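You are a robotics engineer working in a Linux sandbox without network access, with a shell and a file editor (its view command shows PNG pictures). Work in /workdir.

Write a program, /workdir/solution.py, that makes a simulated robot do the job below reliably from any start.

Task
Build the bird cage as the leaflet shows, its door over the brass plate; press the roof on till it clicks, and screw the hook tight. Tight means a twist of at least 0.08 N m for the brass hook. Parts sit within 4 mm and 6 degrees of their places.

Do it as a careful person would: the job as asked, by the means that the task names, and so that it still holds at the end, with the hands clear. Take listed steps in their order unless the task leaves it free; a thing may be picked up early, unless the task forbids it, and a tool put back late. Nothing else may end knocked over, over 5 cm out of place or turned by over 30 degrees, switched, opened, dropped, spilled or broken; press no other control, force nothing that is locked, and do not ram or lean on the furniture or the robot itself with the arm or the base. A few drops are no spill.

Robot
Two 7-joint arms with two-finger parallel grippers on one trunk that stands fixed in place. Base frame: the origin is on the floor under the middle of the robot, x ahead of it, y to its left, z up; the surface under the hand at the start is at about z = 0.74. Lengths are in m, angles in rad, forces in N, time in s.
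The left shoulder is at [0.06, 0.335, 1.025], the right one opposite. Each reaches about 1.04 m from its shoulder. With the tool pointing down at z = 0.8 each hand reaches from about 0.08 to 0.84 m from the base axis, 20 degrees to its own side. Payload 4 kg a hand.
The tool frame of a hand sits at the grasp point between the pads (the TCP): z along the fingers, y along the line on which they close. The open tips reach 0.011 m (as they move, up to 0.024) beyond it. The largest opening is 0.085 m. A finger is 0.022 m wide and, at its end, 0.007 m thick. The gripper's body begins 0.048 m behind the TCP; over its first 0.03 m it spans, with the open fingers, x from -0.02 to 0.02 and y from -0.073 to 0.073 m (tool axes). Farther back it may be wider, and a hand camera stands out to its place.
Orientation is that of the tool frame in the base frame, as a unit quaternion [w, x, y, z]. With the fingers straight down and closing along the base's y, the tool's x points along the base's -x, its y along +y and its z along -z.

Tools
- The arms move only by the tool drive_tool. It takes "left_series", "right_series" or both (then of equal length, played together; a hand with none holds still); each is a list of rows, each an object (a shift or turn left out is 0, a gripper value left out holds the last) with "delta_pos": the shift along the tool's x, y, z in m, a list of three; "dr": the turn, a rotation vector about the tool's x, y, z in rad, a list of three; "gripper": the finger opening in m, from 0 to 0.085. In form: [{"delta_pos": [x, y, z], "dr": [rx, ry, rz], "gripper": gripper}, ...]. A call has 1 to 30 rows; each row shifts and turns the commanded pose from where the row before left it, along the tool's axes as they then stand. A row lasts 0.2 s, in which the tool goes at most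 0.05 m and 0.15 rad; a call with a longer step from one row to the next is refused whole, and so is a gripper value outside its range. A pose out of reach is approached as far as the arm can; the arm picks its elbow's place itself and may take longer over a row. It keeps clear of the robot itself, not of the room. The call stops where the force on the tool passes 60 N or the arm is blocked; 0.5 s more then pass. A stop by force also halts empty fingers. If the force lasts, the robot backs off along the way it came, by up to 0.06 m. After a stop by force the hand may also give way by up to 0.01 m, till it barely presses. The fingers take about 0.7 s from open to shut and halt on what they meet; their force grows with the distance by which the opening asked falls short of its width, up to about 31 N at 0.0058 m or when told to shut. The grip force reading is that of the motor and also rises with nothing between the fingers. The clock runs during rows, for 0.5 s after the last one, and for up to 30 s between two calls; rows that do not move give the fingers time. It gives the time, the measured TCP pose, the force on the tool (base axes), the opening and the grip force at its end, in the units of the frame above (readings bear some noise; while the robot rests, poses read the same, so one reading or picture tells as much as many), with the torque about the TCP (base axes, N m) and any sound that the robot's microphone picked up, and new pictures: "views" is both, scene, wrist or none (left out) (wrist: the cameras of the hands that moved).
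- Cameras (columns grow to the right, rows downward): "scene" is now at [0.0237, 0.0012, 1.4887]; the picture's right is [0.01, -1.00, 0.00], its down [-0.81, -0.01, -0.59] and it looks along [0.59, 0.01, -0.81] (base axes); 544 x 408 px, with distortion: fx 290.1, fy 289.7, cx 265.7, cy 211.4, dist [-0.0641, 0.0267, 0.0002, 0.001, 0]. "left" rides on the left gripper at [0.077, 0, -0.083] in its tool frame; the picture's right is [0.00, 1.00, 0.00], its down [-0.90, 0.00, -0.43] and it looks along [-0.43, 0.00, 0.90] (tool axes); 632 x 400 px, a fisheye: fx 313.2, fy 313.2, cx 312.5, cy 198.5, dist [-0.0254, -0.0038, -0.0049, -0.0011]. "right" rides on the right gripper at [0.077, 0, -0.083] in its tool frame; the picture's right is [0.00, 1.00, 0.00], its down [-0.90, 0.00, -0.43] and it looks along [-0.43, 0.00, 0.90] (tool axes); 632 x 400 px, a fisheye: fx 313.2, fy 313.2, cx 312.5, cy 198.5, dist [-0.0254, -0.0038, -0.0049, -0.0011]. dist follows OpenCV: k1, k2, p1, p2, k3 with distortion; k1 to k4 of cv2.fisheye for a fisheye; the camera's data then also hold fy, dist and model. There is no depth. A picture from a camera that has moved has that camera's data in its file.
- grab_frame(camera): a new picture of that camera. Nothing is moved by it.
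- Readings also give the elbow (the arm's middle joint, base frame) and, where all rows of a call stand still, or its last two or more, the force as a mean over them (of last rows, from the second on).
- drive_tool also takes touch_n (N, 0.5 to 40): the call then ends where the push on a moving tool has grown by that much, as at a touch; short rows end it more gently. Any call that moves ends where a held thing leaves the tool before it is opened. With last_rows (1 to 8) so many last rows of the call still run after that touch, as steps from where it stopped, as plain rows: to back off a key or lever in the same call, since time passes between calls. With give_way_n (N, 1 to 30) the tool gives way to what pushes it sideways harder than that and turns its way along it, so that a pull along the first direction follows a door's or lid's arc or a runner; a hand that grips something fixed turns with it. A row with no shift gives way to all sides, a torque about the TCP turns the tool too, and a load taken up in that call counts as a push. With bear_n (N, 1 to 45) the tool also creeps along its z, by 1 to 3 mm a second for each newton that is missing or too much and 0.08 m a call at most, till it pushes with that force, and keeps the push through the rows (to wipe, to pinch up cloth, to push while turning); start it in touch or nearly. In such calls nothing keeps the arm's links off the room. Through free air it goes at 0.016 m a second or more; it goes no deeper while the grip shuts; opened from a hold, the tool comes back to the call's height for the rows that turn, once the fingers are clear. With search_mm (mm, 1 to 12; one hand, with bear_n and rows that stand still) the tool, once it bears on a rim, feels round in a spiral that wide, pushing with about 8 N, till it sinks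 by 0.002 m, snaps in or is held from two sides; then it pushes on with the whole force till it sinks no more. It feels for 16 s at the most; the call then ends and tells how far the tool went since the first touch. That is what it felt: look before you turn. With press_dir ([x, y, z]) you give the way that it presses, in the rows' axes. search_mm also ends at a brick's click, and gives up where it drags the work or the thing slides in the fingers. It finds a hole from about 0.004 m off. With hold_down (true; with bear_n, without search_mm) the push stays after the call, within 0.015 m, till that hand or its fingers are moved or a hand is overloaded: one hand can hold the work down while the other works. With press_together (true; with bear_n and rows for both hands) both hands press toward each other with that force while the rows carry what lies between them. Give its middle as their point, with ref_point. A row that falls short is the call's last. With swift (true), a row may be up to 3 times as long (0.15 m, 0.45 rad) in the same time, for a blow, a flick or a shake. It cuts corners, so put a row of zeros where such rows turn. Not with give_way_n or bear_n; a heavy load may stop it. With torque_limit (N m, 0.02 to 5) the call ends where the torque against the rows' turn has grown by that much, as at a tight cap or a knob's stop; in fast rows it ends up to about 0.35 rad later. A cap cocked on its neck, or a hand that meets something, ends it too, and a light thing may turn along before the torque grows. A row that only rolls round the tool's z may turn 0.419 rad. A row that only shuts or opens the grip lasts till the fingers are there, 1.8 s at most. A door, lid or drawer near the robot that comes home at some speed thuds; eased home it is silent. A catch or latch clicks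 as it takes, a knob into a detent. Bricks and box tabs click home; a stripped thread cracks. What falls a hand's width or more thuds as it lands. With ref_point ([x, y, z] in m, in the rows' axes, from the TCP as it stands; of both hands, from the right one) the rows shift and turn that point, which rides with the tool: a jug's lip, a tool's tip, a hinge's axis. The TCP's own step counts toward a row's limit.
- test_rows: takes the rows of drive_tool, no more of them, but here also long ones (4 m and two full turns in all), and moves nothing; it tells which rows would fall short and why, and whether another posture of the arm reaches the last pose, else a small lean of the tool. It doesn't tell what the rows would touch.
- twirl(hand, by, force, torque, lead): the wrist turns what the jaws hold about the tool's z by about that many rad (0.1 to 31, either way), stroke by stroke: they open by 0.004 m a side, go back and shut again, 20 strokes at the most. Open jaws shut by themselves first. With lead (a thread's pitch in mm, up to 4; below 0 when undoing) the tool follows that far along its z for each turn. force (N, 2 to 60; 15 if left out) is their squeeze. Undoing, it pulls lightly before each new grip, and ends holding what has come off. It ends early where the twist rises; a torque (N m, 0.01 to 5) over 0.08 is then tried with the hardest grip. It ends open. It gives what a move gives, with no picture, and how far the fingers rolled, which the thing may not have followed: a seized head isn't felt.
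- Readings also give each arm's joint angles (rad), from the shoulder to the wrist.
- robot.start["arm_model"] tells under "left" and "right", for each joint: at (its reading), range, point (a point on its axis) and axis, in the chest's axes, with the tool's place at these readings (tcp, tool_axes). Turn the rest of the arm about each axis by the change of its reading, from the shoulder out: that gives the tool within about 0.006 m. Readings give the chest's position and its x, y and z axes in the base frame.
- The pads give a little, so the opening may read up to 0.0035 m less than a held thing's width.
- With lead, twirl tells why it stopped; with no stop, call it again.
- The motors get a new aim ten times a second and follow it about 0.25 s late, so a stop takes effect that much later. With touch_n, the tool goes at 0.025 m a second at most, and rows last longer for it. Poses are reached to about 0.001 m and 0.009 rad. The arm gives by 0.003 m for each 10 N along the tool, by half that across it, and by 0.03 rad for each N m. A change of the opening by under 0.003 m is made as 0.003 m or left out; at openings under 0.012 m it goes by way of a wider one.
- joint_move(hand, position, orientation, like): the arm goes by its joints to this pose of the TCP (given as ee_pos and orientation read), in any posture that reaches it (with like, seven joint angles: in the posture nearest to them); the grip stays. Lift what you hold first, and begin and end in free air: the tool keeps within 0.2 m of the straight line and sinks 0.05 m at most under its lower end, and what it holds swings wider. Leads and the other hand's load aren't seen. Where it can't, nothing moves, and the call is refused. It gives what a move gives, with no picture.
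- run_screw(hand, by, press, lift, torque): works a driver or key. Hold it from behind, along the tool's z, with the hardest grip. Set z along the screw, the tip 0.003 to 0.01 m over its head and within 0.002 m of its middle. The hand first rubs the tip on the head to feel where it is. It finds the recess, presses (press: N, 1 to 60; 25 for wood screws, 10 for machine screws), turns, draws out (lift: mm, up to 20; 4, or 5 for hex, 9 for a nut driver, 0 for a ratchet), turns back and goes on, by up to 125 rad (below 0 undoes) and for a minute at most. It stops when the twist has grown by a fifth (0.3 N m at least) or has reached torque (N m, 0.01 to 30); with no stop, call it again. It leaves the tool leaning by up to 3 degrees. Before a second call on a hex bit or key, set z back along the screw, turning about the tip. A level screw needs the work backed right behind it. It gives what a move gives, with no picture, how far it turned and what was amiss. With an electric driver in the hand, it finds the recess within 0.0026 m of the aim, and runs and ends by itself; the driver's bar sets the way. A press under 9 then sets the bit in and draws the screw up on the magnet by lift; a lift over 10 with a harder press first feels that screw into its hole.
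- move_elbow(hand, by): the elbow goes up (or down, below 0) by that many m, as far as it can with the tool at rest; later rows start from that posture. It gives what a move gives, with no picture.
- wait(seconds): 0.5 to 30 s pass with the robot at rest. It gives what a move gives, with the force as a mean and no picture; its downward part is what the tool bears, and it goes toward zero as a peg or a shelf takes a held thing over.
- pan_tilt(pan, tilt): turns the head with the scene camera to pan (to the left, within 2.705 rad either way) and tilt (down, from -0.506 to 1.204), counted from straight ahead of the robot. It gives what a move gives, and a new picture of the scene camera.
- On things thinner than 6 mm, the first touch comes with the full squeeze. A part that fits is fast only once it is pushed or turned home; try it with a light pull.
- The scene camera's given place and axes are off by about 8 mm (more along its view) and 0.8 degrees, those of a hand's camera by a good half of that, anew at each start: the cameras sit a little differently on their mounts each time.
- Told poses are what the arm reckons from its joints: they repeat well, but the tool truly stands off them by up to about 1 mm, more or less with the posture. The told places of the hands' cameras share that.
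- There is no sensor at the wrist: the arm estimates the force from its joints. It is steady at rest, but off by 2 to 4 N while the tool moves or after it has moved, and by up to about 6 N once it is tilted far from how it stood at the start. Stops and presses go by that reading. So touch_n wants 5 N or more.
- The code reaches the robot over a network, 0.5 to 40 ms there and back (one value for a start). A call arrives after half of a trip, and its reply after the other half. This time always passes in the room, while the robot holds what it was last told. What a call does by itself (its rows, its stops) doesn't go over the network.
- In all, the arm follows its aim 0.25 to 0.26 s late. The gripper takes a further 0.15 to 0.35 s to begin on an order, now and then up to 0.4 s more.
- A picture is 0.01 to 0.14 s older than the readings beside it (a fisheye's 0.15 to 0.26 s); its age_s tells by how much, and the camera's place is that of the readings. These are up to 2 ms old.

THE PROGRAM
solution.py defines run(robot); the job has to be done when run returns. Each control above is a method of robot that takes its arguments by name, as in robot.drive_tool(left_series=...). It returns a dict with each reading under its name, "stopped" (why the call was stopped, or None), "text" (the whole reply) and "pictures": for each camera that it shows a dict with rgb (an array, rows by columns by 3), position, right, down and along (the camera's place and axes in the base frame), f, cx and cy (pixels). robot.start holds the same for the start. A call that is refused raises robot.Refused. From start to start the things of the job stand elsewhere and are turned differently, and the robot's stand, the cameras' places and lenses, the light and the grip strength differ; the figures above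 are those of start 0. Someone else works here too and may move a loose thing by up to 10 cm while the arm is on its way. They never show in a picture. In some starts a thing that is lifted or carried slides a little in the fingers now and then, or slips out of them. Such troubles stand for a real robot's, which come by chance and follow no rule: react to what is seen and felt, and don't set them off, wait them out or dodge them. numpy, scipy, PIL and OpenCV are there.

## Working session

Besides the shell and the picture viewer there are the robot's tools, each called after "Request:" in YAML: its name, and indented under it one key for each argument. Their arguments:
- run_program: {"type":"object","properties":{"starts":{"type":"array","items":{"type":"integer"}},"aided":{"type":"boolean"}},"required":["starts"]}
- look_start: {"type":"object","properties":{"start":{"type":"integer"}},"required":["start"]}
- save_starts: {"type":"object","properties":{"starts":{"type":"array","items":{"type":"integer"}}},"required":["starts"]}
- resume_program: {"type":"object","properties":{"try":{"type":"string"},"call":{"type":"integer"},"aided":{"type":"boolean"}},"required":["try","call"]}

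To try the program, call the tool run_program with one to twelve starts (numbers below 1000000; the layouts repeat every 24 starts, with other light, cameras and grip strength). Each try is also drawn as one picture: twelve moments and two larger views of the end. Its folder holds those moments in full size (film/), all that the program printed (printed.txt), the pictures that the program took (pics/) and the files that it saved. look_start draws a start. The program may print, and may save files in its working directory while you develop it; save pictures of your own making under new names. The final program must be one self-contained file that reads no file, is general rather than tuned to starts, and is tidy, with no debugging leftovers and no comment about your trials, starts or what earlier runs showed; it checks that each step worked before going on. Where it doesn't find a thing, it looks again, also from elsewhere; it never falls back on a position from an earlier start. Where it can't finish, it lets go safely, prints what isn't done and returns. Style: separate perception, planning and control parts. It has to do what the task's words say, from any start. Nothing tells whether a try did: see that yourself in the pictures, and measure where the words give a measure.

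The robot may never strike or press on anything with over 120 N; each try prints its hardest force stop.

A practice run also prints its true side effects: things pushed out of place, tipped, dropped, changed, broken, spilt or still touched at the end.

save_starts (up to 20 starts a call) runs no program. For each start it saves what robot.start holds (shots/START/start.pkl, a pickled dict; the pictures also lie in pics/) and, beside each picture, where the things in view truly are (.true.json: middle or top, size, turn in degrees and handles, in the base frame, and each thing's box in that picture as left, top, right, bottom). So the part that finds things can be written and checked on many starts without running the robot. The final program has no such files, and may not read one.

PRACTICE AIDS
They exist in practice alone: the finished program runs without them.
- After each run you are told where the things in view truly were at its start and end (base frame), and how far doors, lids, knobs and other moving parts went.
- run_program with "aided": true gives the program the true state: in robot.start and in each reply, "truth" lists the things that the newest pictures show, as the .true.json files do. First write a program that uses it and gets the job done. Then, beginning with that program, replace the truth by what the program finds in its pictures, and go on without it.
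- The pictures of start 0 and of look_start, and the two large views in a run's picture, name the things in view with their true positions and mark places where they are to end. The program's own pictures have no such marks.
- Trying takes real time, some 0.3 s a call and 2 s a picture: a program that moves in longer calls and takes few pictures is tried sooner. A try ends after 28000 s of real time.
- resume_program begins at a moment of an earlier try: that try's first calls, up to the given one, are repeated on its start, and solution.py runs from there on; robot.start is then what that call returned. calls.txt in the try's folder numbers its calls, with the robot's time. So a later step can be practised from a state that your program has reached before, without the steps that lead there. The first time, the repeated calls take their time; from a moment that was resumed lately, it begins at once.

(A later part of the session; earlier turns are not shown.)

```bash
cd /workdir && ls -la . src dev runs && wc -l src/*.py solution.py
```

```text
.:
total 116
drwxr-xr-x  8 agent agent  4096 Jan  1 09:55 .
drwxr-xr-x 22 root  root   4096 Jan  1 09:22 ..
drwxr-xr-x  2 agent agent  4096 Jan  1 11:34 dev
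drwxr-xr-x  2 agent agent  4096 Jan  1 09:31 pics
drwxr-xr-x  9 agent agent  4096 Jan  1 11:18 runs
drwxr-xr-x 14 agent agent  4096 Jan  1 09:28 shots
-rw-r--r--  1 agent agent 75913 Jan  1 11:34 solution.py
drwxr-xr-x  2 agent agent  4096 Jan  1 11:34 src
drwxr-xr-x  3 agent agent  4096 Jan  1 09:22 start0
-rw-r--r--  1 agent agent   518 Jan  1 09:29 tab.py

dev:
total 120
drwxr-xr-x 2 agent agent 4096 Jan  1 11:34 .
drwxr-xr-x 8 agent agent 4096 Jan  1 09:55 ..
-rw-r--r-- 1 agent agent  515 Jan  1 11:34 aid.py
-rw-r--r-- 1 agent agent 2273 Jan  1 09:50 ba.py
-rw-r--r-- 1 agent agent  380 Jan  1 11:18 build.py
-rw-r--r-- 1 agent agent  293 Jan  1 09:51 cal0.pkl
-rw-r--r-- 1 agent agent 5309 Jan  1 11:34 debug.py
-rw-r--r-- 1 agent agent  907 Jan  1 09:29 e1.py
-rw-r--r-- 1 agent agent 1472 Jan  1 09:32 e2.py
-rw-r--r-- 1 agent agent  859 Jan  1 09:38 e3.py
-rw-r--r-- 1 agent agent 1366 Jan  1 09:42 e4.py
-rw-r--r-- 1 agent agent 1801 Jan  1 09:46 e5.py
-rw-r--r-- 1 agent agent 1902 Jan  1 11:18 e6.py
-rw-r--r-- 1 agent agent  355 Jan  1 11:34 e7.py
-rw-r--r-- 1 agent agent 1772 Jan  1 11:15 f1.py
-rw-r--r-- 1 agent agent  863 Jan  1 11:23 f2.py
-rw-r--r-- 1 agent agent  278 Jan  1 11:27 f3.py
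-rw-r--r-- 1 agent agent  608 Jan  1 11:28 f4.py
-rw-r--r-- 1 agent agent 1270 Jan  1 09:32 kin.py
-rw-r--r-- 1 agent agent 7001 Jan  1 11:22 lib.py
-rw-r--r-- 1 agent agent 1711 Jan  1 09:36 meas.py
-rw-r--r-- 1 agent agent 2216 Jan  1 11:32 p1.py
-rw-r--r-- 1 agent agent 1387 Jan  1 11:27 p2.py
-rw-r--r-- 1 agent agent 1524 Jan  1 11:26 truth.py
-rw-r--r-- 1 agent agent 1857 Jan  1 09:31 view.py
-rw-r--r-- 1 agent agent 5376 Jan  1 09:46 x2.py
-rw-r--r-- 1 agent agent 2495 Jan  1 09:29 xlib.py

runs:
total 36
drwxr-xr-x 9 agent agent 4096 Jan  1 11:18 .
drwxr-xr-x 8 agent agent 4096 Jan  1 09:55 ..
drwxr-xr-x 3 agent agent 4096 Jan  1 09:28 002_start1
drwxr-xr-x 4 agent agent 4096 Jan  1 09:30 003_start0
drwxr-xr-x 4 agent agent 4096 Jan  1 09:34 004_start0
drwxr-xr-x 4 agent agent 4096 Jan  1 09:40 005_start0
drwxr-xr-x 4 agent agent 4096 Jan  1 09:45 006_start0
drwxr-xr-x 4 agent agent 4096 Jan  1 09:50 007_start0
drwxr-xr-x 4 agent agent 4096 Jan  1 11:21 008_start0

src:
total 92
drwxr-xr-x 2 agent agent  4096 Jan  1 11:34 .
drwxr-xr-x 8 agent agent  4096 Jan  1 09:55 ..
-rw-r--r-- 1 agent agent  2288 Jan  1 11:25 00_head.py
-rw-r--r-- 1 agent agent 12457 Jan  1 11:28 10_models.py
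-rw-r--r-- 1 agent agent 14789 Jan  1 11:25 20_vision.py
-rw-r--r-- 1 agent agent  3594 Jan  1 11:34 30_scene.py
-rw-r--r-- 1 agent agent  4512 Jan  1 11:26 40_reach.py
-rw-r--r-- 1 agent agent 13376 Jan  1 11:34 50_plans.py
-rw-r--r-- 1 agent agent  3864 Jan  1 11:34 60_arm.py
-rw-r--r-- 1 agent agent 13329 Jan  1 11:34 70_job.py
    93 src/00_head.py
   250 src/10_models.py
   309 src/20_vision.py
    76 src/30_scene.py
    95 src/40_reach.py
   261 src/50_plans.py
   101 src/60_arm.py
   278 src/70_job.py
  1586 solution.py
  3049 total
```

```bash
cd /workdir && cat src/00_head.py src/10_models.py
```

```text
"""Builds the bird cage in the leaflet's order with two arms.

The file has four parts:
  models      the measured shapes of the kit's parts, the hand and the room
  perception  finds parts in the pictures and fits their poses to the edges seen
  planning    arm postures, grips and the place to which the grille rack is drawn
  control     arm moves, and the assembly steps with their checks

Poses are 4 x 4 matrices in the base frame, in metres. Shapes are written in millimetres.
"""
import itertools
import math
from collections import namedtuple
from functools import cached_property, lru_cache

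import cv2
import numpy as np
from scipy.ndimage import gaussian_filter1d
from scipy.spatial.transform import Rotation

MM = 0.001
DEG = math.pi / 180
TABLE_Z = 0.74
UP = np.array([0.0, 0.0, 1.0])


def shift(x=0.0, y=0.0, z=0.0):
    pose = np.eye(4)
    pose[:3, 3] = x, y, z
    return pose


def turn(axis, degrees):
    i, j = {"x": (1, 2), "y": (2, 0), "z": (0, 1)}[axis]
    pose = np.eye(4)
    pose[i, i] = pose[j, j] = math.cos(degrees * DEG)
    pose[j, i] = math.sin(degrees * DEG)
    pose[i, j] = -pose[j, i]
    return pose


def twist(six):
    """The pose of a shift and a rotation vector."""
    pose = shift(*six[:3])
    pose[:3, :3] = Rotation.from_rotvec(six[3:]).as_matrix()
    return pose


def untwist(pose):
    return np.r_[pose[:3, 3], Rotation.from_matrix(pose[:3, :3]).as_rotvec()]


def inverse(pose):
    result = np.eye(4)
    result[:3, :3] = pose[:3, :3].T
    result[:3, 3] = -pose[:3, :3].T @ pose[:3, 3]
    return result


def apply(pose, points):
    return np.asarray(points) @ pose[:3, :3].T + pose[:3, 3]


def unit(vectors):
    return vectors / (np.linalg.norm(vectors, axis=-1, keepdims=True) + 1e-12)


def raised(pose, height):
    return shift(z=height) @ pose


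def yaw_of(pose):
    return math.atan2(pose[1, 0], pose[0, 0]) / DEG


def tilt_of(pose):
    return math.acos(min(1.0, pose[2, 2])) / DEG


def upright(x, y, z, yaw):
    return shift(x, y, z) @ turn("z", yaw)


def gap(a, b):
    """Distance (m) and angle (degrees) between two poses."""
    six = untwist(inverse(a) @ b)
    return np.linalg.norm(six[:3]), np.linalg.norm(six[3:]) / DEG


def blend(a, b, share):
    return a @ twist(untwist(inverse(a) @ b) * share)


# ======================================================================================
# Models
# ======================================================================================

# Colour of each material against the table's grey: log brightness, log(R/B), log(G/R),
# then the spread of each.
MATERIALS = {
    "table": (0.0, 0.0, 0.0, 0.6, 0.14, 0.08),
    "wood": (-0.1, 0.85, -0.42, 0.7, 0.25, 0.13),
    "bamboo": (0.45, 0.80, -0.19, 0.6, 0.25, 0.09),
    "pine": (0.25, 0.55, -0.20, 0.6, 0.20, 0.09),
    "brass": (0.3, 1.45, -0.20, 0.7, 0.45, 0.11),
    "green": (-0.1, -0.25, 0.55, 0.6, 0.25, 0.25),
    "china": (0.8, 0.0, 0.0, 0.35, 0.16, 0.09),
    "blue": (-0.2, -0.7, 0.2, 0.8, 0.5, 0.25),
    "rubber": (-0.7, 0.0, 0.0, 0.6, 0.25, 0.15),
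    "hollow": (-0.5, 0.2, -0.05, 0.9, 0.7, 0.3),
    "unknown": (0.0, 0.0, 0.0, 3.0, 3.0, 3.0),
    "hand": (0.0, 0.0, 0.0, 3.0, 3.0, 3.0),
}
MATERIAL = {name: index for index, name in enumerate(MATERIALS)}
COLOURS = np.array(list(MATERIALS.values()), np.float32)

Solid = namedtuple("Solid", "pose half round material traced")


def box(material, x, y, z, traced=True):
    spans = np.array([x, y, z], float) * MM
    return Solid(shift(*spans.mean(1)), abs(spans[:, 1] - spans[:, 0]) / 2, False, material, traced)


def rod(material, start, end, diameter, traced=True):
    start, end = np.array(start, float) * MM, np.array(end, float) * MM
    pose = shift(*(start + end) / 2)
    pose[:3, :3] = Rotation.align_vectors([end - start], [UP])[0].as_matrix()
    half = np.array([diameter * MM, diameter * MM, np.linalg.norm(end - start)]) / 2
    return Solid(pose, half, True, material, traced)


def disc(material, diameter, z, at=(0, 0), traced=True):
    return rod(material, (*at, z[0]), (*at, z[1]), diameter, traced)


def wire(material, points, diameter):
    return [rod(material, a, b, diameter) for a, b in zip(points, points[1:])]


def copies(solids, yaws):
    return [s._replace(pose=turn("z", yaw) @ s.pose) for yaw in yaws for s in solids]


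def both(span):
    return [span, (-span[1], -span[0])]


class Shape:
    """A rigid thing made of boxes and cylinders, with points along its edges."""

    def __init__(self, solids, spacing=4.0):
        self.solids, self.spacing = solids, spacing
        self.axes = np.array([s.pose[:3, :3] for s in solids])
        self.centres = np.array([s.pose[:3, 3] for s in solids])
        self.halves = np.array([s.half for s in solids])
        self.round = np.array([s.round for s in solids])
        self.materials = np.array([MATERIAL[s.material] for s in solids])
        extent = np.einsum("mij,mj->mi", abs(self.axes), self.halves)
        self.low, self.high = (self.centres - extent).min(0), (self.centres + extent).max(0)

    @cached_property
    def creases(self):
        return [edge for solid in self.solids if solid.traced for edge in self._creases(solid)]

    @cached_property
    def cloud(self):
        """Points all over the shape, for judging clearances."""
        points = [edge[0] for solid in self.solids for edge in self._creases(solid)]
        points += [s.pose[:3, 3] + np.outer(self._along(s.half[2]), s.pose[:3, 2]) for s in self.solids if s.round]
        points = np.vstack(points)
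        return points[np.unique(np.floor(points / (6 * MM)), axis=0, return_index=True)[1]]

    def _along(self, half):
        count = int(2 * half / (self.spacing * MM))
        return ((np.arange(count) + 0.5) * 2 / max(count, 1) - 1) * max(half - MM, 0)

    def _creases(self, solid):
        axes = solid.pose[:3, :3]
        if solid.round:
            if solid.half[0] > 4 * MM:
                count = int(2 * math.pi * solid.half[0] / (self.spacing * MM)) + 4
                angle = np.arange(count) * 2 * math.pi / count
                out = np.c_[np.cos(angle), np.sin(angle), np.zeros(count)]
                for end in (-1, 1):
                    points = (out + end * UP) * solid.half
                    yield apply(solid.pose, points), np.cross(UP, out) @ axes.T
            return
        for i in range(3):
            steps = self._along(solid.half[i])
            for signs in itertools.product((-1, 1), repeat=2):
                points = np.tile((signs[:i] + (0,) + signs[i:]) * solid.half, (len(steps), 1))
                points[:, i] = steps
                yield apply(solid.pose, points), np.tile(axes[:, i], (len(steps), 1))

    def distance(self, points, limit=0.03):
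        """The distance to the nearest of the points, up to a limit; below 0 inside."""
        points = points[((points > self.low - limit) & (points < self.high + limit)).all(1)]
        local = abs((points - self.centres[:, None]) @ self.axes)
        local[self.round, :, 0] = np.hypot(local[self.round, :, 0], local[self.round, :, 1])
        local[self.round, :, 1] = -1
        excess = local - self.halves[:, None]
        distances = np.linalg.norm(np.maximum(excess, 0), axis=2) + np.minimum(excess.max(2), 0)
        return distances.min(initial=limit)

    def edges(self, eye):
        """Edge points and their directions, with the outlines of cylinders seen from eye."""
        edges = list(self.creases)
        for solid in self.solids:
            if solid.round and solid.traced:
                axis, centre = solid.pose[:3, 2], solid.pose[:3, 3]
                side = unit(np.cross(axis, centre - eye)) * solid.half[0]
                line = centre + np.outer(self._along(solid.half[2]), axis)
                edges += [(line + sign * side, np.tile(axis, (len(line), 1))) for sign in (-1, 1)]
        return np.vstack([e[0] for e in edges]), np.vstack([e[1] for e in edges])

    def cast(self, eye, rays):
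        """Depth, solid index and face normal of each ray's first hit."""
        start = np.einsum("mji,mj->mi", self.axes, eye - self.centres)[:, None]
        way = rays @ self.axes + 1e-12
        half = self.halves[:, None]
        near = (-np.sign(way) * half - start) / way
        far = (np.sign(way) * half - start) / way
        curved = self.round
        a = (way[curved, :, :2] ** 2).sum(2)
        b = (way[curved, :, :2] * start[curved, :, :2]).sum(2)
        c = (start[curved, :, :2] ** 2).sum(2) - half[curved, :, 0] ** 2
        root = np.sqrt(np.maximum(b * b - a * c, 0))
        near[curved, :, :2] = ((-b - root) / a)[..., None]
        far[curved, :, :2] = ((-b + root) / a)[..., None]
        entry = near.max(2)
        entry[(entry >= far.min(2)) | (entry <= 0)] = np.inf
        first, each = entry.argmin(0), np.arange(len(rays))
        return entry[first, each], first, self.axes[first, :, near[first, each].argmax(1)]


GROOVE = 95.05 * MM     # from the cage's middle to the plane of a grille
SILL = 28 * MM          # the grilles stand this high in the frame
RECESS = 18 * MM        # and the floor pan this high
POST_TOP = 179 * MM
PIN_TOP = 189 * MM
PIN = 97.6              # mm from the middle to a pin or eyelet, along each axis
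QUARTERS = (0, 90, 180, 270)

FRAME = Shape(
    [box("wood", (-107.5, 107.5), (-107.5, 107.5), (0, 10)),
     box("wood", (-80, 80), (-80, 80), (10, 18), traced=False),
     box("brass", (-106.5, -100), (-30, 30), (15, 28.3))]
    + copies([box("wood", (71.7, 106), (-106, 71.7), (10, 28)),
              box("wood", (91.1, 104), (91.1, 104), (28, 179)),
              box("wood", (86.2, 91.1), (98.7, 104), (28, 179)),
              box("wood", (98.7, 104), (86.2, 91.1), (28, 179)),
              box("wood", (86.2, 91.4), (86.2, 91.4), (28, 179)),
              disc("brass", 6.2, (179, 189), (PIN, PIN))], QUARTERS), spacing=6)

PAN = Shape([box("green", (-69, 69), (-69, 69), (0, 3), traced=False)]
            + copies([box("green", (67, 70), (-65, 65), (0, 22))], QUARTERS), spacing=6)

GRILLE_TOP = 148 * MM
BARS = np.arange(-6, 7) * 12.5


def grille(extras, opening=0):
    """x runs along a grille, y through it and z up from its foot."""
    rails = [box("bamboo", (-90, 90), (-3, 3), (136, 148)),
             box("bamboo", (-80, 80), (-3, 3), (78, 85)),
             box("bamboo", (-80, 80), (-3, 3), (0, 10))]
    stiles = [box("bamboo", x, (-3, 3), (0, 136)) for x in both((80, 90))]
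    bars = [rod("bamboo", (x, 0, 85 if abs(x) < opening else 10), (x, 0, 136), 3, traced=False)
            for x in BARS]
    return Shape(rails + stiles + bars + extras, spacing=5)


RING = np.array([43.5, 24.5, 82])       # middle of a cup ring on the back grille
RING_ANGLES = np.linspace(0, 2 * math.pi, 17)

SIDE_GRILLE = grille([box("wood", (-11, 11), (3, 17), (64, 68))]
                     + [box("wood", x, (3, 17), (68, 82)) for x in both((7.5, 11))])
BACK_GRILLE = grille([part for side in (-1, 1) for part in wire(
    "brass", [RING * (side, 1, 1) + (18 * math.cos(a), 18 * math.sin(a), 0) for a in RING_ANGLES], 3)])
FRONT_GRILLE = grille([box("wood", (-34, 34), (-13, -3), (12, 16))]
                      + [box("wood", x, (-13, -3), (16, 70)) for x in both((29.7, 34))]
                      + [box("wood", x, (-13, -10), (16, 70)) for x in both((25, 29.7))], opening=28)

SHELF = 18 * MM         # top of each holder's base plate
SLOTS = np.array([-83.5, -35, 20, 75]) * MM
RACK = Shape([box("pine", (-100, 100), (-100, 100), (0, 18))]
             + [box("pine", x, (slot / MM + y[0], slot / MM + y[1]), (18, 50), traced=False)
                for slot in SLOTS for x in both((75, 92)) for y in both((3.5, 7.5))], spacing=6)

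PERCH = Shape([rod("wood", (-90, 0, 0), (90, 0, 0), 12)])
PERCH_HOLDER = Shape([box("pine", (-80, 80), (-22, 22), (0, 18))]
                     + [box("pine", x, y, (18, 34), traced=False) for x in both((55, 66)) for y in both((6.5, 10))])

CUP = Shape([disc("china", 30, (0, 11), traced=False), disc("blue", 37, (11, 27), traced=False),
             disc("china", 37, (27, 31)), disc("hollow", 30, (30, 31.05))], spacing=3)

DOOR = Shape([box("wood", (-29, 29), (-2, 2), (61, 72)), box("wood", (-22, 22), (-2, 2), (0, 8)),
              box("brass", (-6, 6), (-20, -2), (55, 69))]
             + [box("wood", x, (-2, 2), (0, 61)) for x in both((22, 29))]
             + [rod("bamboo", (x, 0, 8), (x, 0, 61), 3, traced=False) for x in (-11, 0, 11)], spacing=3)
DOOR_HOLDER = Shape([box("pine", (-65, 65), (-30, 30), (0, 18))]
                    + [box("pine", (-54, 4), y, (18, 42)) for y in both((3, 7))])

HOOK = Shape([disc("brass", 26, (0, 14))]
             + wire("brass", [(0, 0, 14), (0, 0, 25)]
                    + [(16 * math.cos(a * DEG), 0, 45 + 16 * math.sin(a * DEG)) for a in range(-60, 211, 30)], 4.5),
             spacing=3)

ROOF = Shape([disc("wood", 39, (30, 35)), disc("wood", 27, (35, 52)), disc("brass", 5.5, (52, 63))]
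             + copies([box("wood", (90, 104), (-90, 90), (0, 9)),
                       disc("brass", 21, (0, 10), (PIN, PIN)),
                       disc("hollow", 9, (9, 10.05), (PIN, PIN))]
                      + [rod("bamboo", (17, y / 5, 31), (92, y, 11), 3, traced=False) for y in np.arange(-6, 7) * 14.5],
                      QUARTERS))

TABLE = Shape([box("table", (430, 1120), (-600, 550), (700, 740), traced=False)])


def fingertip(opening):
    """How far the fingertips reach beyond the TCP at this opening."""
    return 0.011 + math.sqrt(0.0572 ** 2 - (opening / 2 - 0.005) ** 2) - 0.0432


@lru_cache(maxsize=None)
def hand_shape(opening):
    """The gripper, its camera and the wrist, in the tool frame."""
    inner, tip = opening / 2 / MM, fingertip(opening) / MM
    hull = [box("hand", (-20, 20), (-42, 42), (-90, -48)), disc("hand", 78, (-310, -88)),
            box("hand", (-58, -36), (-15, 15), (-118, -78)), box("hand", (36, 100), (-15, 15), (-120, -78)),
            box("hand", (35, 78), (-47, 47), (-167, -133))]
    pads = []
    for side in (-1, 1):
        knuckle = (0, side * (54 + inner / 4), -59 - 0.6 * inner)
        pads += [box("rubber", (-11, 11), (side * inner, side * (inner + 7)), (tip - 37, tip))]
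        hull += [box("hand", (-10, 10), (side * (inner + 7), side * (inner + 13.5)), (tip - 37, tip - 4)),
                 box("hand", (-14, 14), (side * (inner + 1), side * (inner + 29)), (tip - 51, tip - 37)),
                 rod("hand", (0, side * (inner + 24), tip - 43), knuckle, 16),
                 rod("hand", (0, side * 31, -80), np.add(knuckle, (0, side * 8, 0)), 20)]
        hull += [rod("hand", (x, side * (inner + 8), tip - 41), (x, side * 14, -72), 14) for x in (-13, 13)]
    return Shape(pads + [solid._replace(traced=False) for solid in hull], spacing=2)
```

```bash
cd /workdir && cat src/20_vision.py src/30_scene.py
```

```text
# ======================================================================================
# Perception: pictures, and the fitting of shapes to their edges
# ======================================================================================

# The hand camera as told, in the tool frame.
MOUNT = shift(0.0772, 0, -0.0832) @ turn("y", -25.45) @ turn("z", 90)


def spread(*mm_and_degrees):
    """How far a pose may be off, along and about its own x, y and z; 0 holds it fixed."""
    return np.array(mm_and_degrees, float) * [MM, MM, MM, DEG, DEG, DEG]


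ARM_ERROR = spread(0.7, 0.7, 0.7, 0.12, 0.12, 0.12)
MOUNT_ERROR = spread(4, 4, 5, 0.5, 0.5, 0.5)


class Thing:
    """A shape at a pose; the pose is None while it is unknown."""

    def __init__(self, name, shape, pose=None):
        self.name, self.shape, self.pose = name, shape, pose


class Group(Thing):
    """Things that are fitted as one body, about a pose of its own."""

    def __init__(self, members, pose):
        self.members = {member: inverse(pose) @ member.pose for member in members}
        solids = [solid._replace(pose=place @ solid.pose)
                  for member, place in self.members.items() for solid in member.shape.solids]
        super().__init__(members[0].name, Shape(solids, members[0].shape.spacing), pose)

    def commit(self):
        for member, place in self.members.items():
            member.pose = self.pose @ place


class Camera:
    """What is learnt about one camera: its mounting error and its colour cast."""

    def __init__(self, name):
        self.name = name
        self.pose = np.eye(4)
        self.grey = None


class Picture:
    """One picture. Its pose is the error of the arm that carried the camera."""

    def __init__(self, data, camera, opening=None):
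        self.data, self.camera = data, camera
        self.rgb = data["rgb"].astype(np.float32)
        u, _, vt = np.linalg.svd(np.array([data["right"], data["down"], data["along"]]).T)
        self.told = shift(*data["position"])
        self.told[:3, :3] = u @ vt
        self.pose = np.eye(4)
        self.pads = None if opening is None else hand_shape(round(opening, 4))
        self.grey = None

    @property
    def carrier(self):
        return self.told @ self.pose

    @property
    def tool(self):
        return self.carrier @ inverse(MOUNT)

    @property
    def view(self):
        return self.carrier @ self.camera.pose

    def project(self, points):
        """Pixel positions of points, and which of them lie in the picture."""
        x, y, z = np.moveaxis(apply(inverse(self.view), points), -1, 0)
        data, k = self.data, self.data["dist"]
        radius = np.hypot(x, y) + 1e-12
        angle = np.arctan2(radius, z)
        if data["model"] == "fisheye":
            a2 = np.minimum(angle, 1.2) ** 2
            scale = angle * (1 + a2 * (k[0] + a2 * (k[1] + a2 * (k[2] + a2 * k[3])))) / radius
            u, v = x * scale, y * scale
        else:
            a, b = x / np.maximum(z, 1e-3), y / np.maximum(z, 1e-3)
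            r2 = a * a + b * b
            scale = 1 + r2 * (k[0] + r2 * (k[1] + r2 * k[4]))
            u = a * scale + 2 * k[2] * a * b + k[3] * (r2 + 2 * a * a)
            v = b * scale + 2 * k[3] * a * b + k[2] * (r2 + 2 * b * b)
        pixels = np.stack([data["f"] * u + data["cx"], data["fy"] * v + data["cy"]], -1)
        height, width = self.rgb.shape[:2]
        inside = (angle < 1.02) & (pixels > 3).all(-1) & (pixels < (width - 4, height - 4)).all(-1)
        return pixels, inside

    def sample(self, pixels):
        pixels = np.clip(pixels, -10, 2000).astype(np.float32)
        return cv2.remap(self.rgb, pixels, None, cv2.INTER_CUBIC, borderMode=cv2.BORDER_REPLICATE)

    def tones(self, colours):
        """Colours in the terms of MATERIALS."""
        if self.grey is None:
            self.grey = self._table_grey()
        return raw_tones(colours) - self.grey

    def _table_grey(self):
        x, y = np.meshgrid(np.arange(0.44, 1.0, 0.006), np.arange(-0.58, 0.54, 0.006))
        pixels, inside = self.project(np.dstack([x, y, np.full_like(x, TABLE_Z)]))
        tones = raw_tones(self.sample(pixels))[inside]
        grey = np.array([4.4, -0.15, 0.08], np.float32) if self.camera.grey is None else self.camera.grey
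        for width in (0.3, 0.2, 0.12, 0.1):
            alike = abs(tones[:, 1:] - grey[1:]).max(1) < width
            if alike.sum() > 300:
                grey = np.median(tones[alike], 0)
        self.camera.grey = grey
        return grey


def raw_tones(colours):
    r, g, b = np.moveaxis(np.log(np.maximum(colours, 0) + 6), -1, 0)
    return np.stack([0.3 * r + 0.55 * g + 0.15 * b, r - b, g - r], -1)


def likeness(tones, colours):
    """0 to 1: how well tones agree with rows of COLOURS."""
    return np.exp(-0.5 * (((tones - colours[..., :3]) / colours[..., 3:]) ** 2).sum(-1))


def first_hits(things, eye, rays):
    """Depth, material and face normal of what each ray meets first."""
    depth = np.full(len(rays), 10.0)
    material = np.full(len(rays), MATERIAL["unknown"])
    normal = np.zeros((len(rays), 3))
    for thing in things:
        shape = thing.shape
        start, ways = apply(inverse(thing.pose), eye), rays @ thing.pose[:3, :3] + 1e-12
        a, b = (shape.low - start) / ways, (shape.high - start) / ways
        entry = np.maximum(np.minimum(a, b).max(1), 0)
        near = np.flatnonzero((entry < np.maximum(a, b).min(1)) & (entry < depth))
        if len(near):
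            distance, solid, face = shape.cast(start, ways[near])
            hit = distance < depth[near]
            depth[near[hit]] = distance[hit]
            material[near[hit]] = shape.materials[solid[hit]]
            normal[near[hit]] = face[hit] @ thing.pose[:3, :3].T
    return depth, material, normal


class Trace:
    """The edges of one thing that one picture should show, and the evidence across each."""
    STEP = 0.5

    def __init__(self, picture, thing, scenery, reach):
        self.picture, self.thing = picture, thing
        self._select(scenery)
        if len(self.points):
            self._scan(reach)

    def _select(self, scenery):
        picture, pose = self.picture, self.thing.pose
        eye = picture.view[:3, 3]
        local, tangent = self.thing.shape.edges(apply(inverse(pose), eye))
        points, tangent = apply(pose, local), tangent @ pose[:3, :3].T
        across = np.cross(unit(points - eye), tangent)
        keep = picture.project(points)[1] & (np.linalg.norm(across, axis=1) > 0.25)
        local, points, tangent, across = local[keep], points[keep], tangent[keep], unit(across[keep])
        distance = np.linalg.norm(points - eye, axis=1)
        steps = np.array([-1.8, -0.15, 0.15, 1.8])[:, None, None] / picture.data["f"]
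        rays = unit(unit(points - eye) + steps * across).reshape(-1, 3)
        depth, material, normal = (a.reshape(4, len(points), *a.shape[1:]) for a in first_hits(scenery, eye, rays))

        def same_face(i, j):
            return (material[i] == material[j]) & (np.linalg.norm(abs(normal[i]) - abs(normal[j]), axis=1) < 0.3)

        keep = abs(depth[1:3].min(0) - distance) < 1.5 * MM
        keep &= same_face(0, 1) & same_face(2, 3) & ~same_face(1, 2)
        keep &= (material != MATERIAL["hand"]).all(0) & (depth.min(0) > distance - 12 * MM)
        self.points, self.sides = local[keep], material[1:3, keep]
        self.tangent, self.across = tangent[keep], across[keep]

    def _scan(self, reach):
        picture, points = self.picture, apply(self.thing.pose, self.points)
        self.pixels = picture.project(points)[0]
        along = unit(picture.project(points + 1e-4 * self.tangent)[0] - self.pixels)
        self.normal = along[:, ::-1] * (1, -1)
        side = picture.project(points + 1e-4 * self.across)[0] - self.pixels
        self.normal *= np.sign((self.normal * side).sum(1))[:, None]
        offsets = np.arange(-reach - 2, reach + 2.01, self.STEP)
        lines = self.pixels[:, None] + offsets[:, None] * self.normal[:, None]
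        colours = np.mean([picture.sample(lines + k * along[:, None]) for k in (-2, -1, 0, 1, 2)], 0)
        self.offsets = offsets[4:-4]
        slope = np.linalg.norm(colours[:, 2:] - colours[:, :-2], axis=2)
        before, slope, after = slope[:, 2:-4], slope[:, 3:-3], slope[:, 4:-2]
        peak = (slope >= before) & (slope > after)
        self.places = self.offsets + self.STEP * peak * (after - before) / (2 * (2 * slope - before - after) + 1e-6)
        tones = picture.tones(colours)
        plausible = [0.12 + likeness(tones[:, part], COLOURS[materials][:, None]) ** 0.5
                     for part, materials in zip((slice(1, -7), slice(7, -1)), self.sides)]
        contrast = (slope / (0.14 * colours[:, 4:-4].mean(2) + 6)) ** 2
        self.evidence = peak * contrast / (1 + contrast) * plausible[0] * plausible[1]

    def linearise(self):
        """Where each edge lies across its scan line now, and how that changes as it moves."""
        points = apply(self.thing.pose, self.points)
        moved = points + 1e-5 * np.vstack([np.zeros(3), np.eye(3)])[:, None]
        offsets = ((self.picture.project(moved)[0] - self.pixels) * self.normal).sum(2)
        return points, offsets[0], (offsets[1:] - offsets[0]).T / 1e-5


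class Fit:
    """Adjusts the poses of things, cameras and pictures till the shapes' edges meet those seen.

    free maps each of them to its spread; targets are the things whose edges are used.
    """
    NOISE = 1.0     # pixels; more than one edge point's error, as neighbours err alike

    def __init__(self, pictures, targets, scenery, free, fingers=False):
        self.pictures, self.targets, self.free, self.fingers = pictures, targets, free, fingers
        self.scenery = [t for t in scenery if t not in targets and t.pose is not None] + targets
        self.prior = {item: item.pose for item in free}
        self.scale = np.concatenate(list(free.values()))
        self.state = np.zeros(len(self.scale))
        self.traces, self.found = [], []
        self.information = np.eye(len(self.scale))

    def _set(self, state):
        self.state = state
        for item, six in zip(self.free, (state * self.scale).reshape(-1, 6)):
            item.pose = self.prior[item] @ twist(six)

    def _trace(self, reach):
        self.traces = []
        for picture in self.pictures:
            hand = [] if picture.pads is None else [Thing("pads", picture.pads, picture.tool)]
            for thing in self.targets + (hand if self.fingers else []):
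                trace = Trace(picture, thing, self.scenery + hand, reach)
                if len(trace.points):
                    self.traces.append(trace)

    def _linearise(self):
        offsets, rows = [], []
        for trace in self.traces:
            picture, riding = trace.picture, trace.thing not in self.targets
            if riding:
                trace.thing.pose = picture.tool
            points, offset, gradient = trace.linearise()
            movers = {trace.thing: (trace.thing.pose, 1), picture.camera: (picture.view, -1)}
            if not riding:
                movers[picture] = (picture.carrier, -1)
            block = np.zeros((len(points), len(self.free), 6))
            for index, item in enumerate(self.free):
                if item in movers:
                    pose, sign = movers[item]
                    axes = (pose @ inverse(item.pose) @ self.prior[item])[:3, :3]
                    block[:, index] = sign * np.c_[gradient @ axes, np.cross(points - pose[:3, 3], gradient) @ axes]
            offsets.append(offset)
            rows.append(block.reshape(len(points), -1) * self.scale)
        return np.concatenate(offsets), np.vstack(rows)

    def search(self, reach=14):
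        """Draws many poses from the spreads and narrows down on those with most evidence."""
        self._trace(reach)
        if not self.traces:
            return self
        offsets, rows = self._linearise()
        evidence = np.vstack([trace.evidence for trace in self.traces])
        some = slice(None, None, len(rows) // 400 + 1)
        offsets, rows, evidence = offsets[some], rows[some], evidence[some]
        chance = np.random.default_rng(0)
        draws = self.state + 1.2 * chance.standard_normal((3000, len(self.state))) * (self.scale > 0)
        draws[0] = self.state
        for blur in (reach / 5, reach / 7, reach / 10, 1.0, 0.7):
            smooth = gaussian_filter1d(evidence, blur / Trace.STEP, axis=1, mode="constant")
            smooth = np.log(0.15 + smooth * 2.5 * blur / Trace.STEP)
            smooth = np.pad(smooth - smooth.mean(1, keepdims=True), ((0, 0), (1, 1)))
            bins = np.rint((offsets + (draws - self.state) @ rows.T + reach) / Trace.STEP).astype(int) + 1
            score = smooth[np.arange(len(rows)), np.clip(bins, 0, smooth.shape[1] - 1)].sum(1)
            best = draws[np.argsort(2 * (draws ** 2).sum(1) - score)[:40]]
            steps = best[chance.integers(40, size=1500)] - best[chance.integers(40, size=1500)]
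            draws = np.vstack([best, best[chance.integers(40, size=1500)] + steps * chance.random((1500, 1))])
        self._set(best[0])
        return self

    def refine(self, widths=(2.0, 1.5, 1.0)):
        """Least squares on the nearest good edges, taken from ever narrower bands."""
        for band in (widths, (0.8, 0.7, 0.6)):
            self._trace(math.ceil(3 * band[0]))
            if not self.traces:
                break
            evidence = np.vstack([trace.evidence for trace in self.traces])
            places = np.vstack([trace.places for trace in self.traces])
            for width in np.repeat(band, 2):
                offsets, rows = self._linearise()
                misses = places - offsets[:, None]
                weights = evidence * np.exp(-0.5 * (misses / width) ** 2)
                best = np.arange(len(rows)), weights.argmax(1)
                miss, weight = misses[best], weights[best] / self.NOISE ** 2
                self.information = rows.T @ (rows * weight[:, None]) + np.eye(len(self.state))
                self._set(self.state + np.linalg.solve(self.information, rows.T @ (weight * miss) - self.state))
            hits = (abs(miss) < 1.0) & (evidence[best] > 0.2)
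            self.found = np.split(hits, np.cumsum([len(trace.points) for trace in self.traces])[:-1])
        return self

    def support(self, thing, picture=None):
        """The share of a thing's edges against other materials that was found where it should be."""
        hits = [found[trace.sides[0] != trace.sides[1]] for trace, found in zip(self.traces, self.found)
                if trace.thing is thing and picture in (None, trace.picture)]
        hits = np.concatenate(hits + [np.zeros(5, bool)])
        return hits.mean()


# ======================================================================================
# Perception: the things on the table
# ======================================================================================

ROUGH = spread(7, 7, 0, 0, 0, 4)
FINE = spread(2, 2, 0, 0, 0, 1.2)
GOOD_FIT = 0.4


class Scene:
    """All things of the job, as last seen."""

    def __init__(self):
        self.frame = Thing("cage frame", FRAME)
        self.pan = Thing("floor pan", PAN)
        self.rack = Thing("grille rack", RACK)
        self.front = Thing("front grille", FRONT_GRILLE)
        self.sides = [Thing(f"{which} side grille", SIDE_GRILLE) for which in ("first", "second")]
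        self.back = Thing("back grille", BACK_GRILLE)
        self.cups = [Thing(f"{which} seed cup", CUP) for which in ("first", "second")]
        self.perch = Thing("perch", PERCH)
        self.perch_holder = Thing("perch holder", PERCH_HOLDER)
        self.door = Thing("sliding door", DOOR)
        self.door_holder = Thing("door holder", DOOR_HOLDER)
        self.roof = Thing("roof", ROOF)
        self.hook = Thing("hook", HOOK)
        self.table = Thing("table", TABLE, np.eye(4))
        self.things = [self.frame, self.pan, self.rack, self.front, *self.sides, self.back, *self.cups,
                       self.perch, self.perch_holder, self.door, self.door_holder, self.roof, self.hook]
        self.holders = {self.rack: [self.front, *self.sides, self.back], self.perch_holder: [self.perch],
                        self.door_holder: [self.door, self.hook]}

    def company(self, thing):
        """The thing with its holder and all else that is still in that holder."""
        for holder, parts in self.holders.items():
            if thing is holder or thing in parts:
                return [holder] + parts
        return [thing]

    def taken(self, part):
        for parts in self.holders.values():
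            if part in parts:
                parts.remove(part)

    def scenery(self, without=()):
        return [thing for thing in self.things + [self.table] if thing not in without]

    def adjust(self, members, pictures, play, reach=14):
        """Refits things that stand together. Returns whether they were seen there."""
        group = Group(members, members[0].pose)
        free = {group: play, **{picture: ARM_ERROR for picture in pictures}}
        fit = Fit(pictures, [group], self.scenery(members), free).search(reach).refine()
        seen = fit.support(group) > GOOD_FIT
        if seen:
            group.commit()
        return seen

    def calibrate(self, pictures):
        """Fits the cameras' mounting errors together with the frame."""
        free = {self.frame: ROUGH, **{picture.camera: MOUNT_ERROR for picture in pictures},
                **{picture: ARM_ERROR for picture in pictures}}
        fit = Fit(pictures, [self.frame], self.scenery(), free, fingers=True).search(20).search(8).refine()
        return all(fit.support(self.frame, picture) > GOOD_FIT for picture in pictures)

    def sight(self, load, tool, slip, receivers, pictures, hands):
        """Fits a held part against the things that are to receive it. Returns whether it was seen."""
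        held = Group([load], tool)
        free = {held: slip, **{picture: ARM_ERROR for picture in pictures}, **receivers}
        targets = [held] + [thing for thing in {self.frame: None, **receivers}]
        fit = Fit(pictures, targets, self.scenery([load]) + hands, free).search().refine()
        seen = fit.support(held) > GOOD_FIT
        if seen:
            held.commit()
        return seen
```

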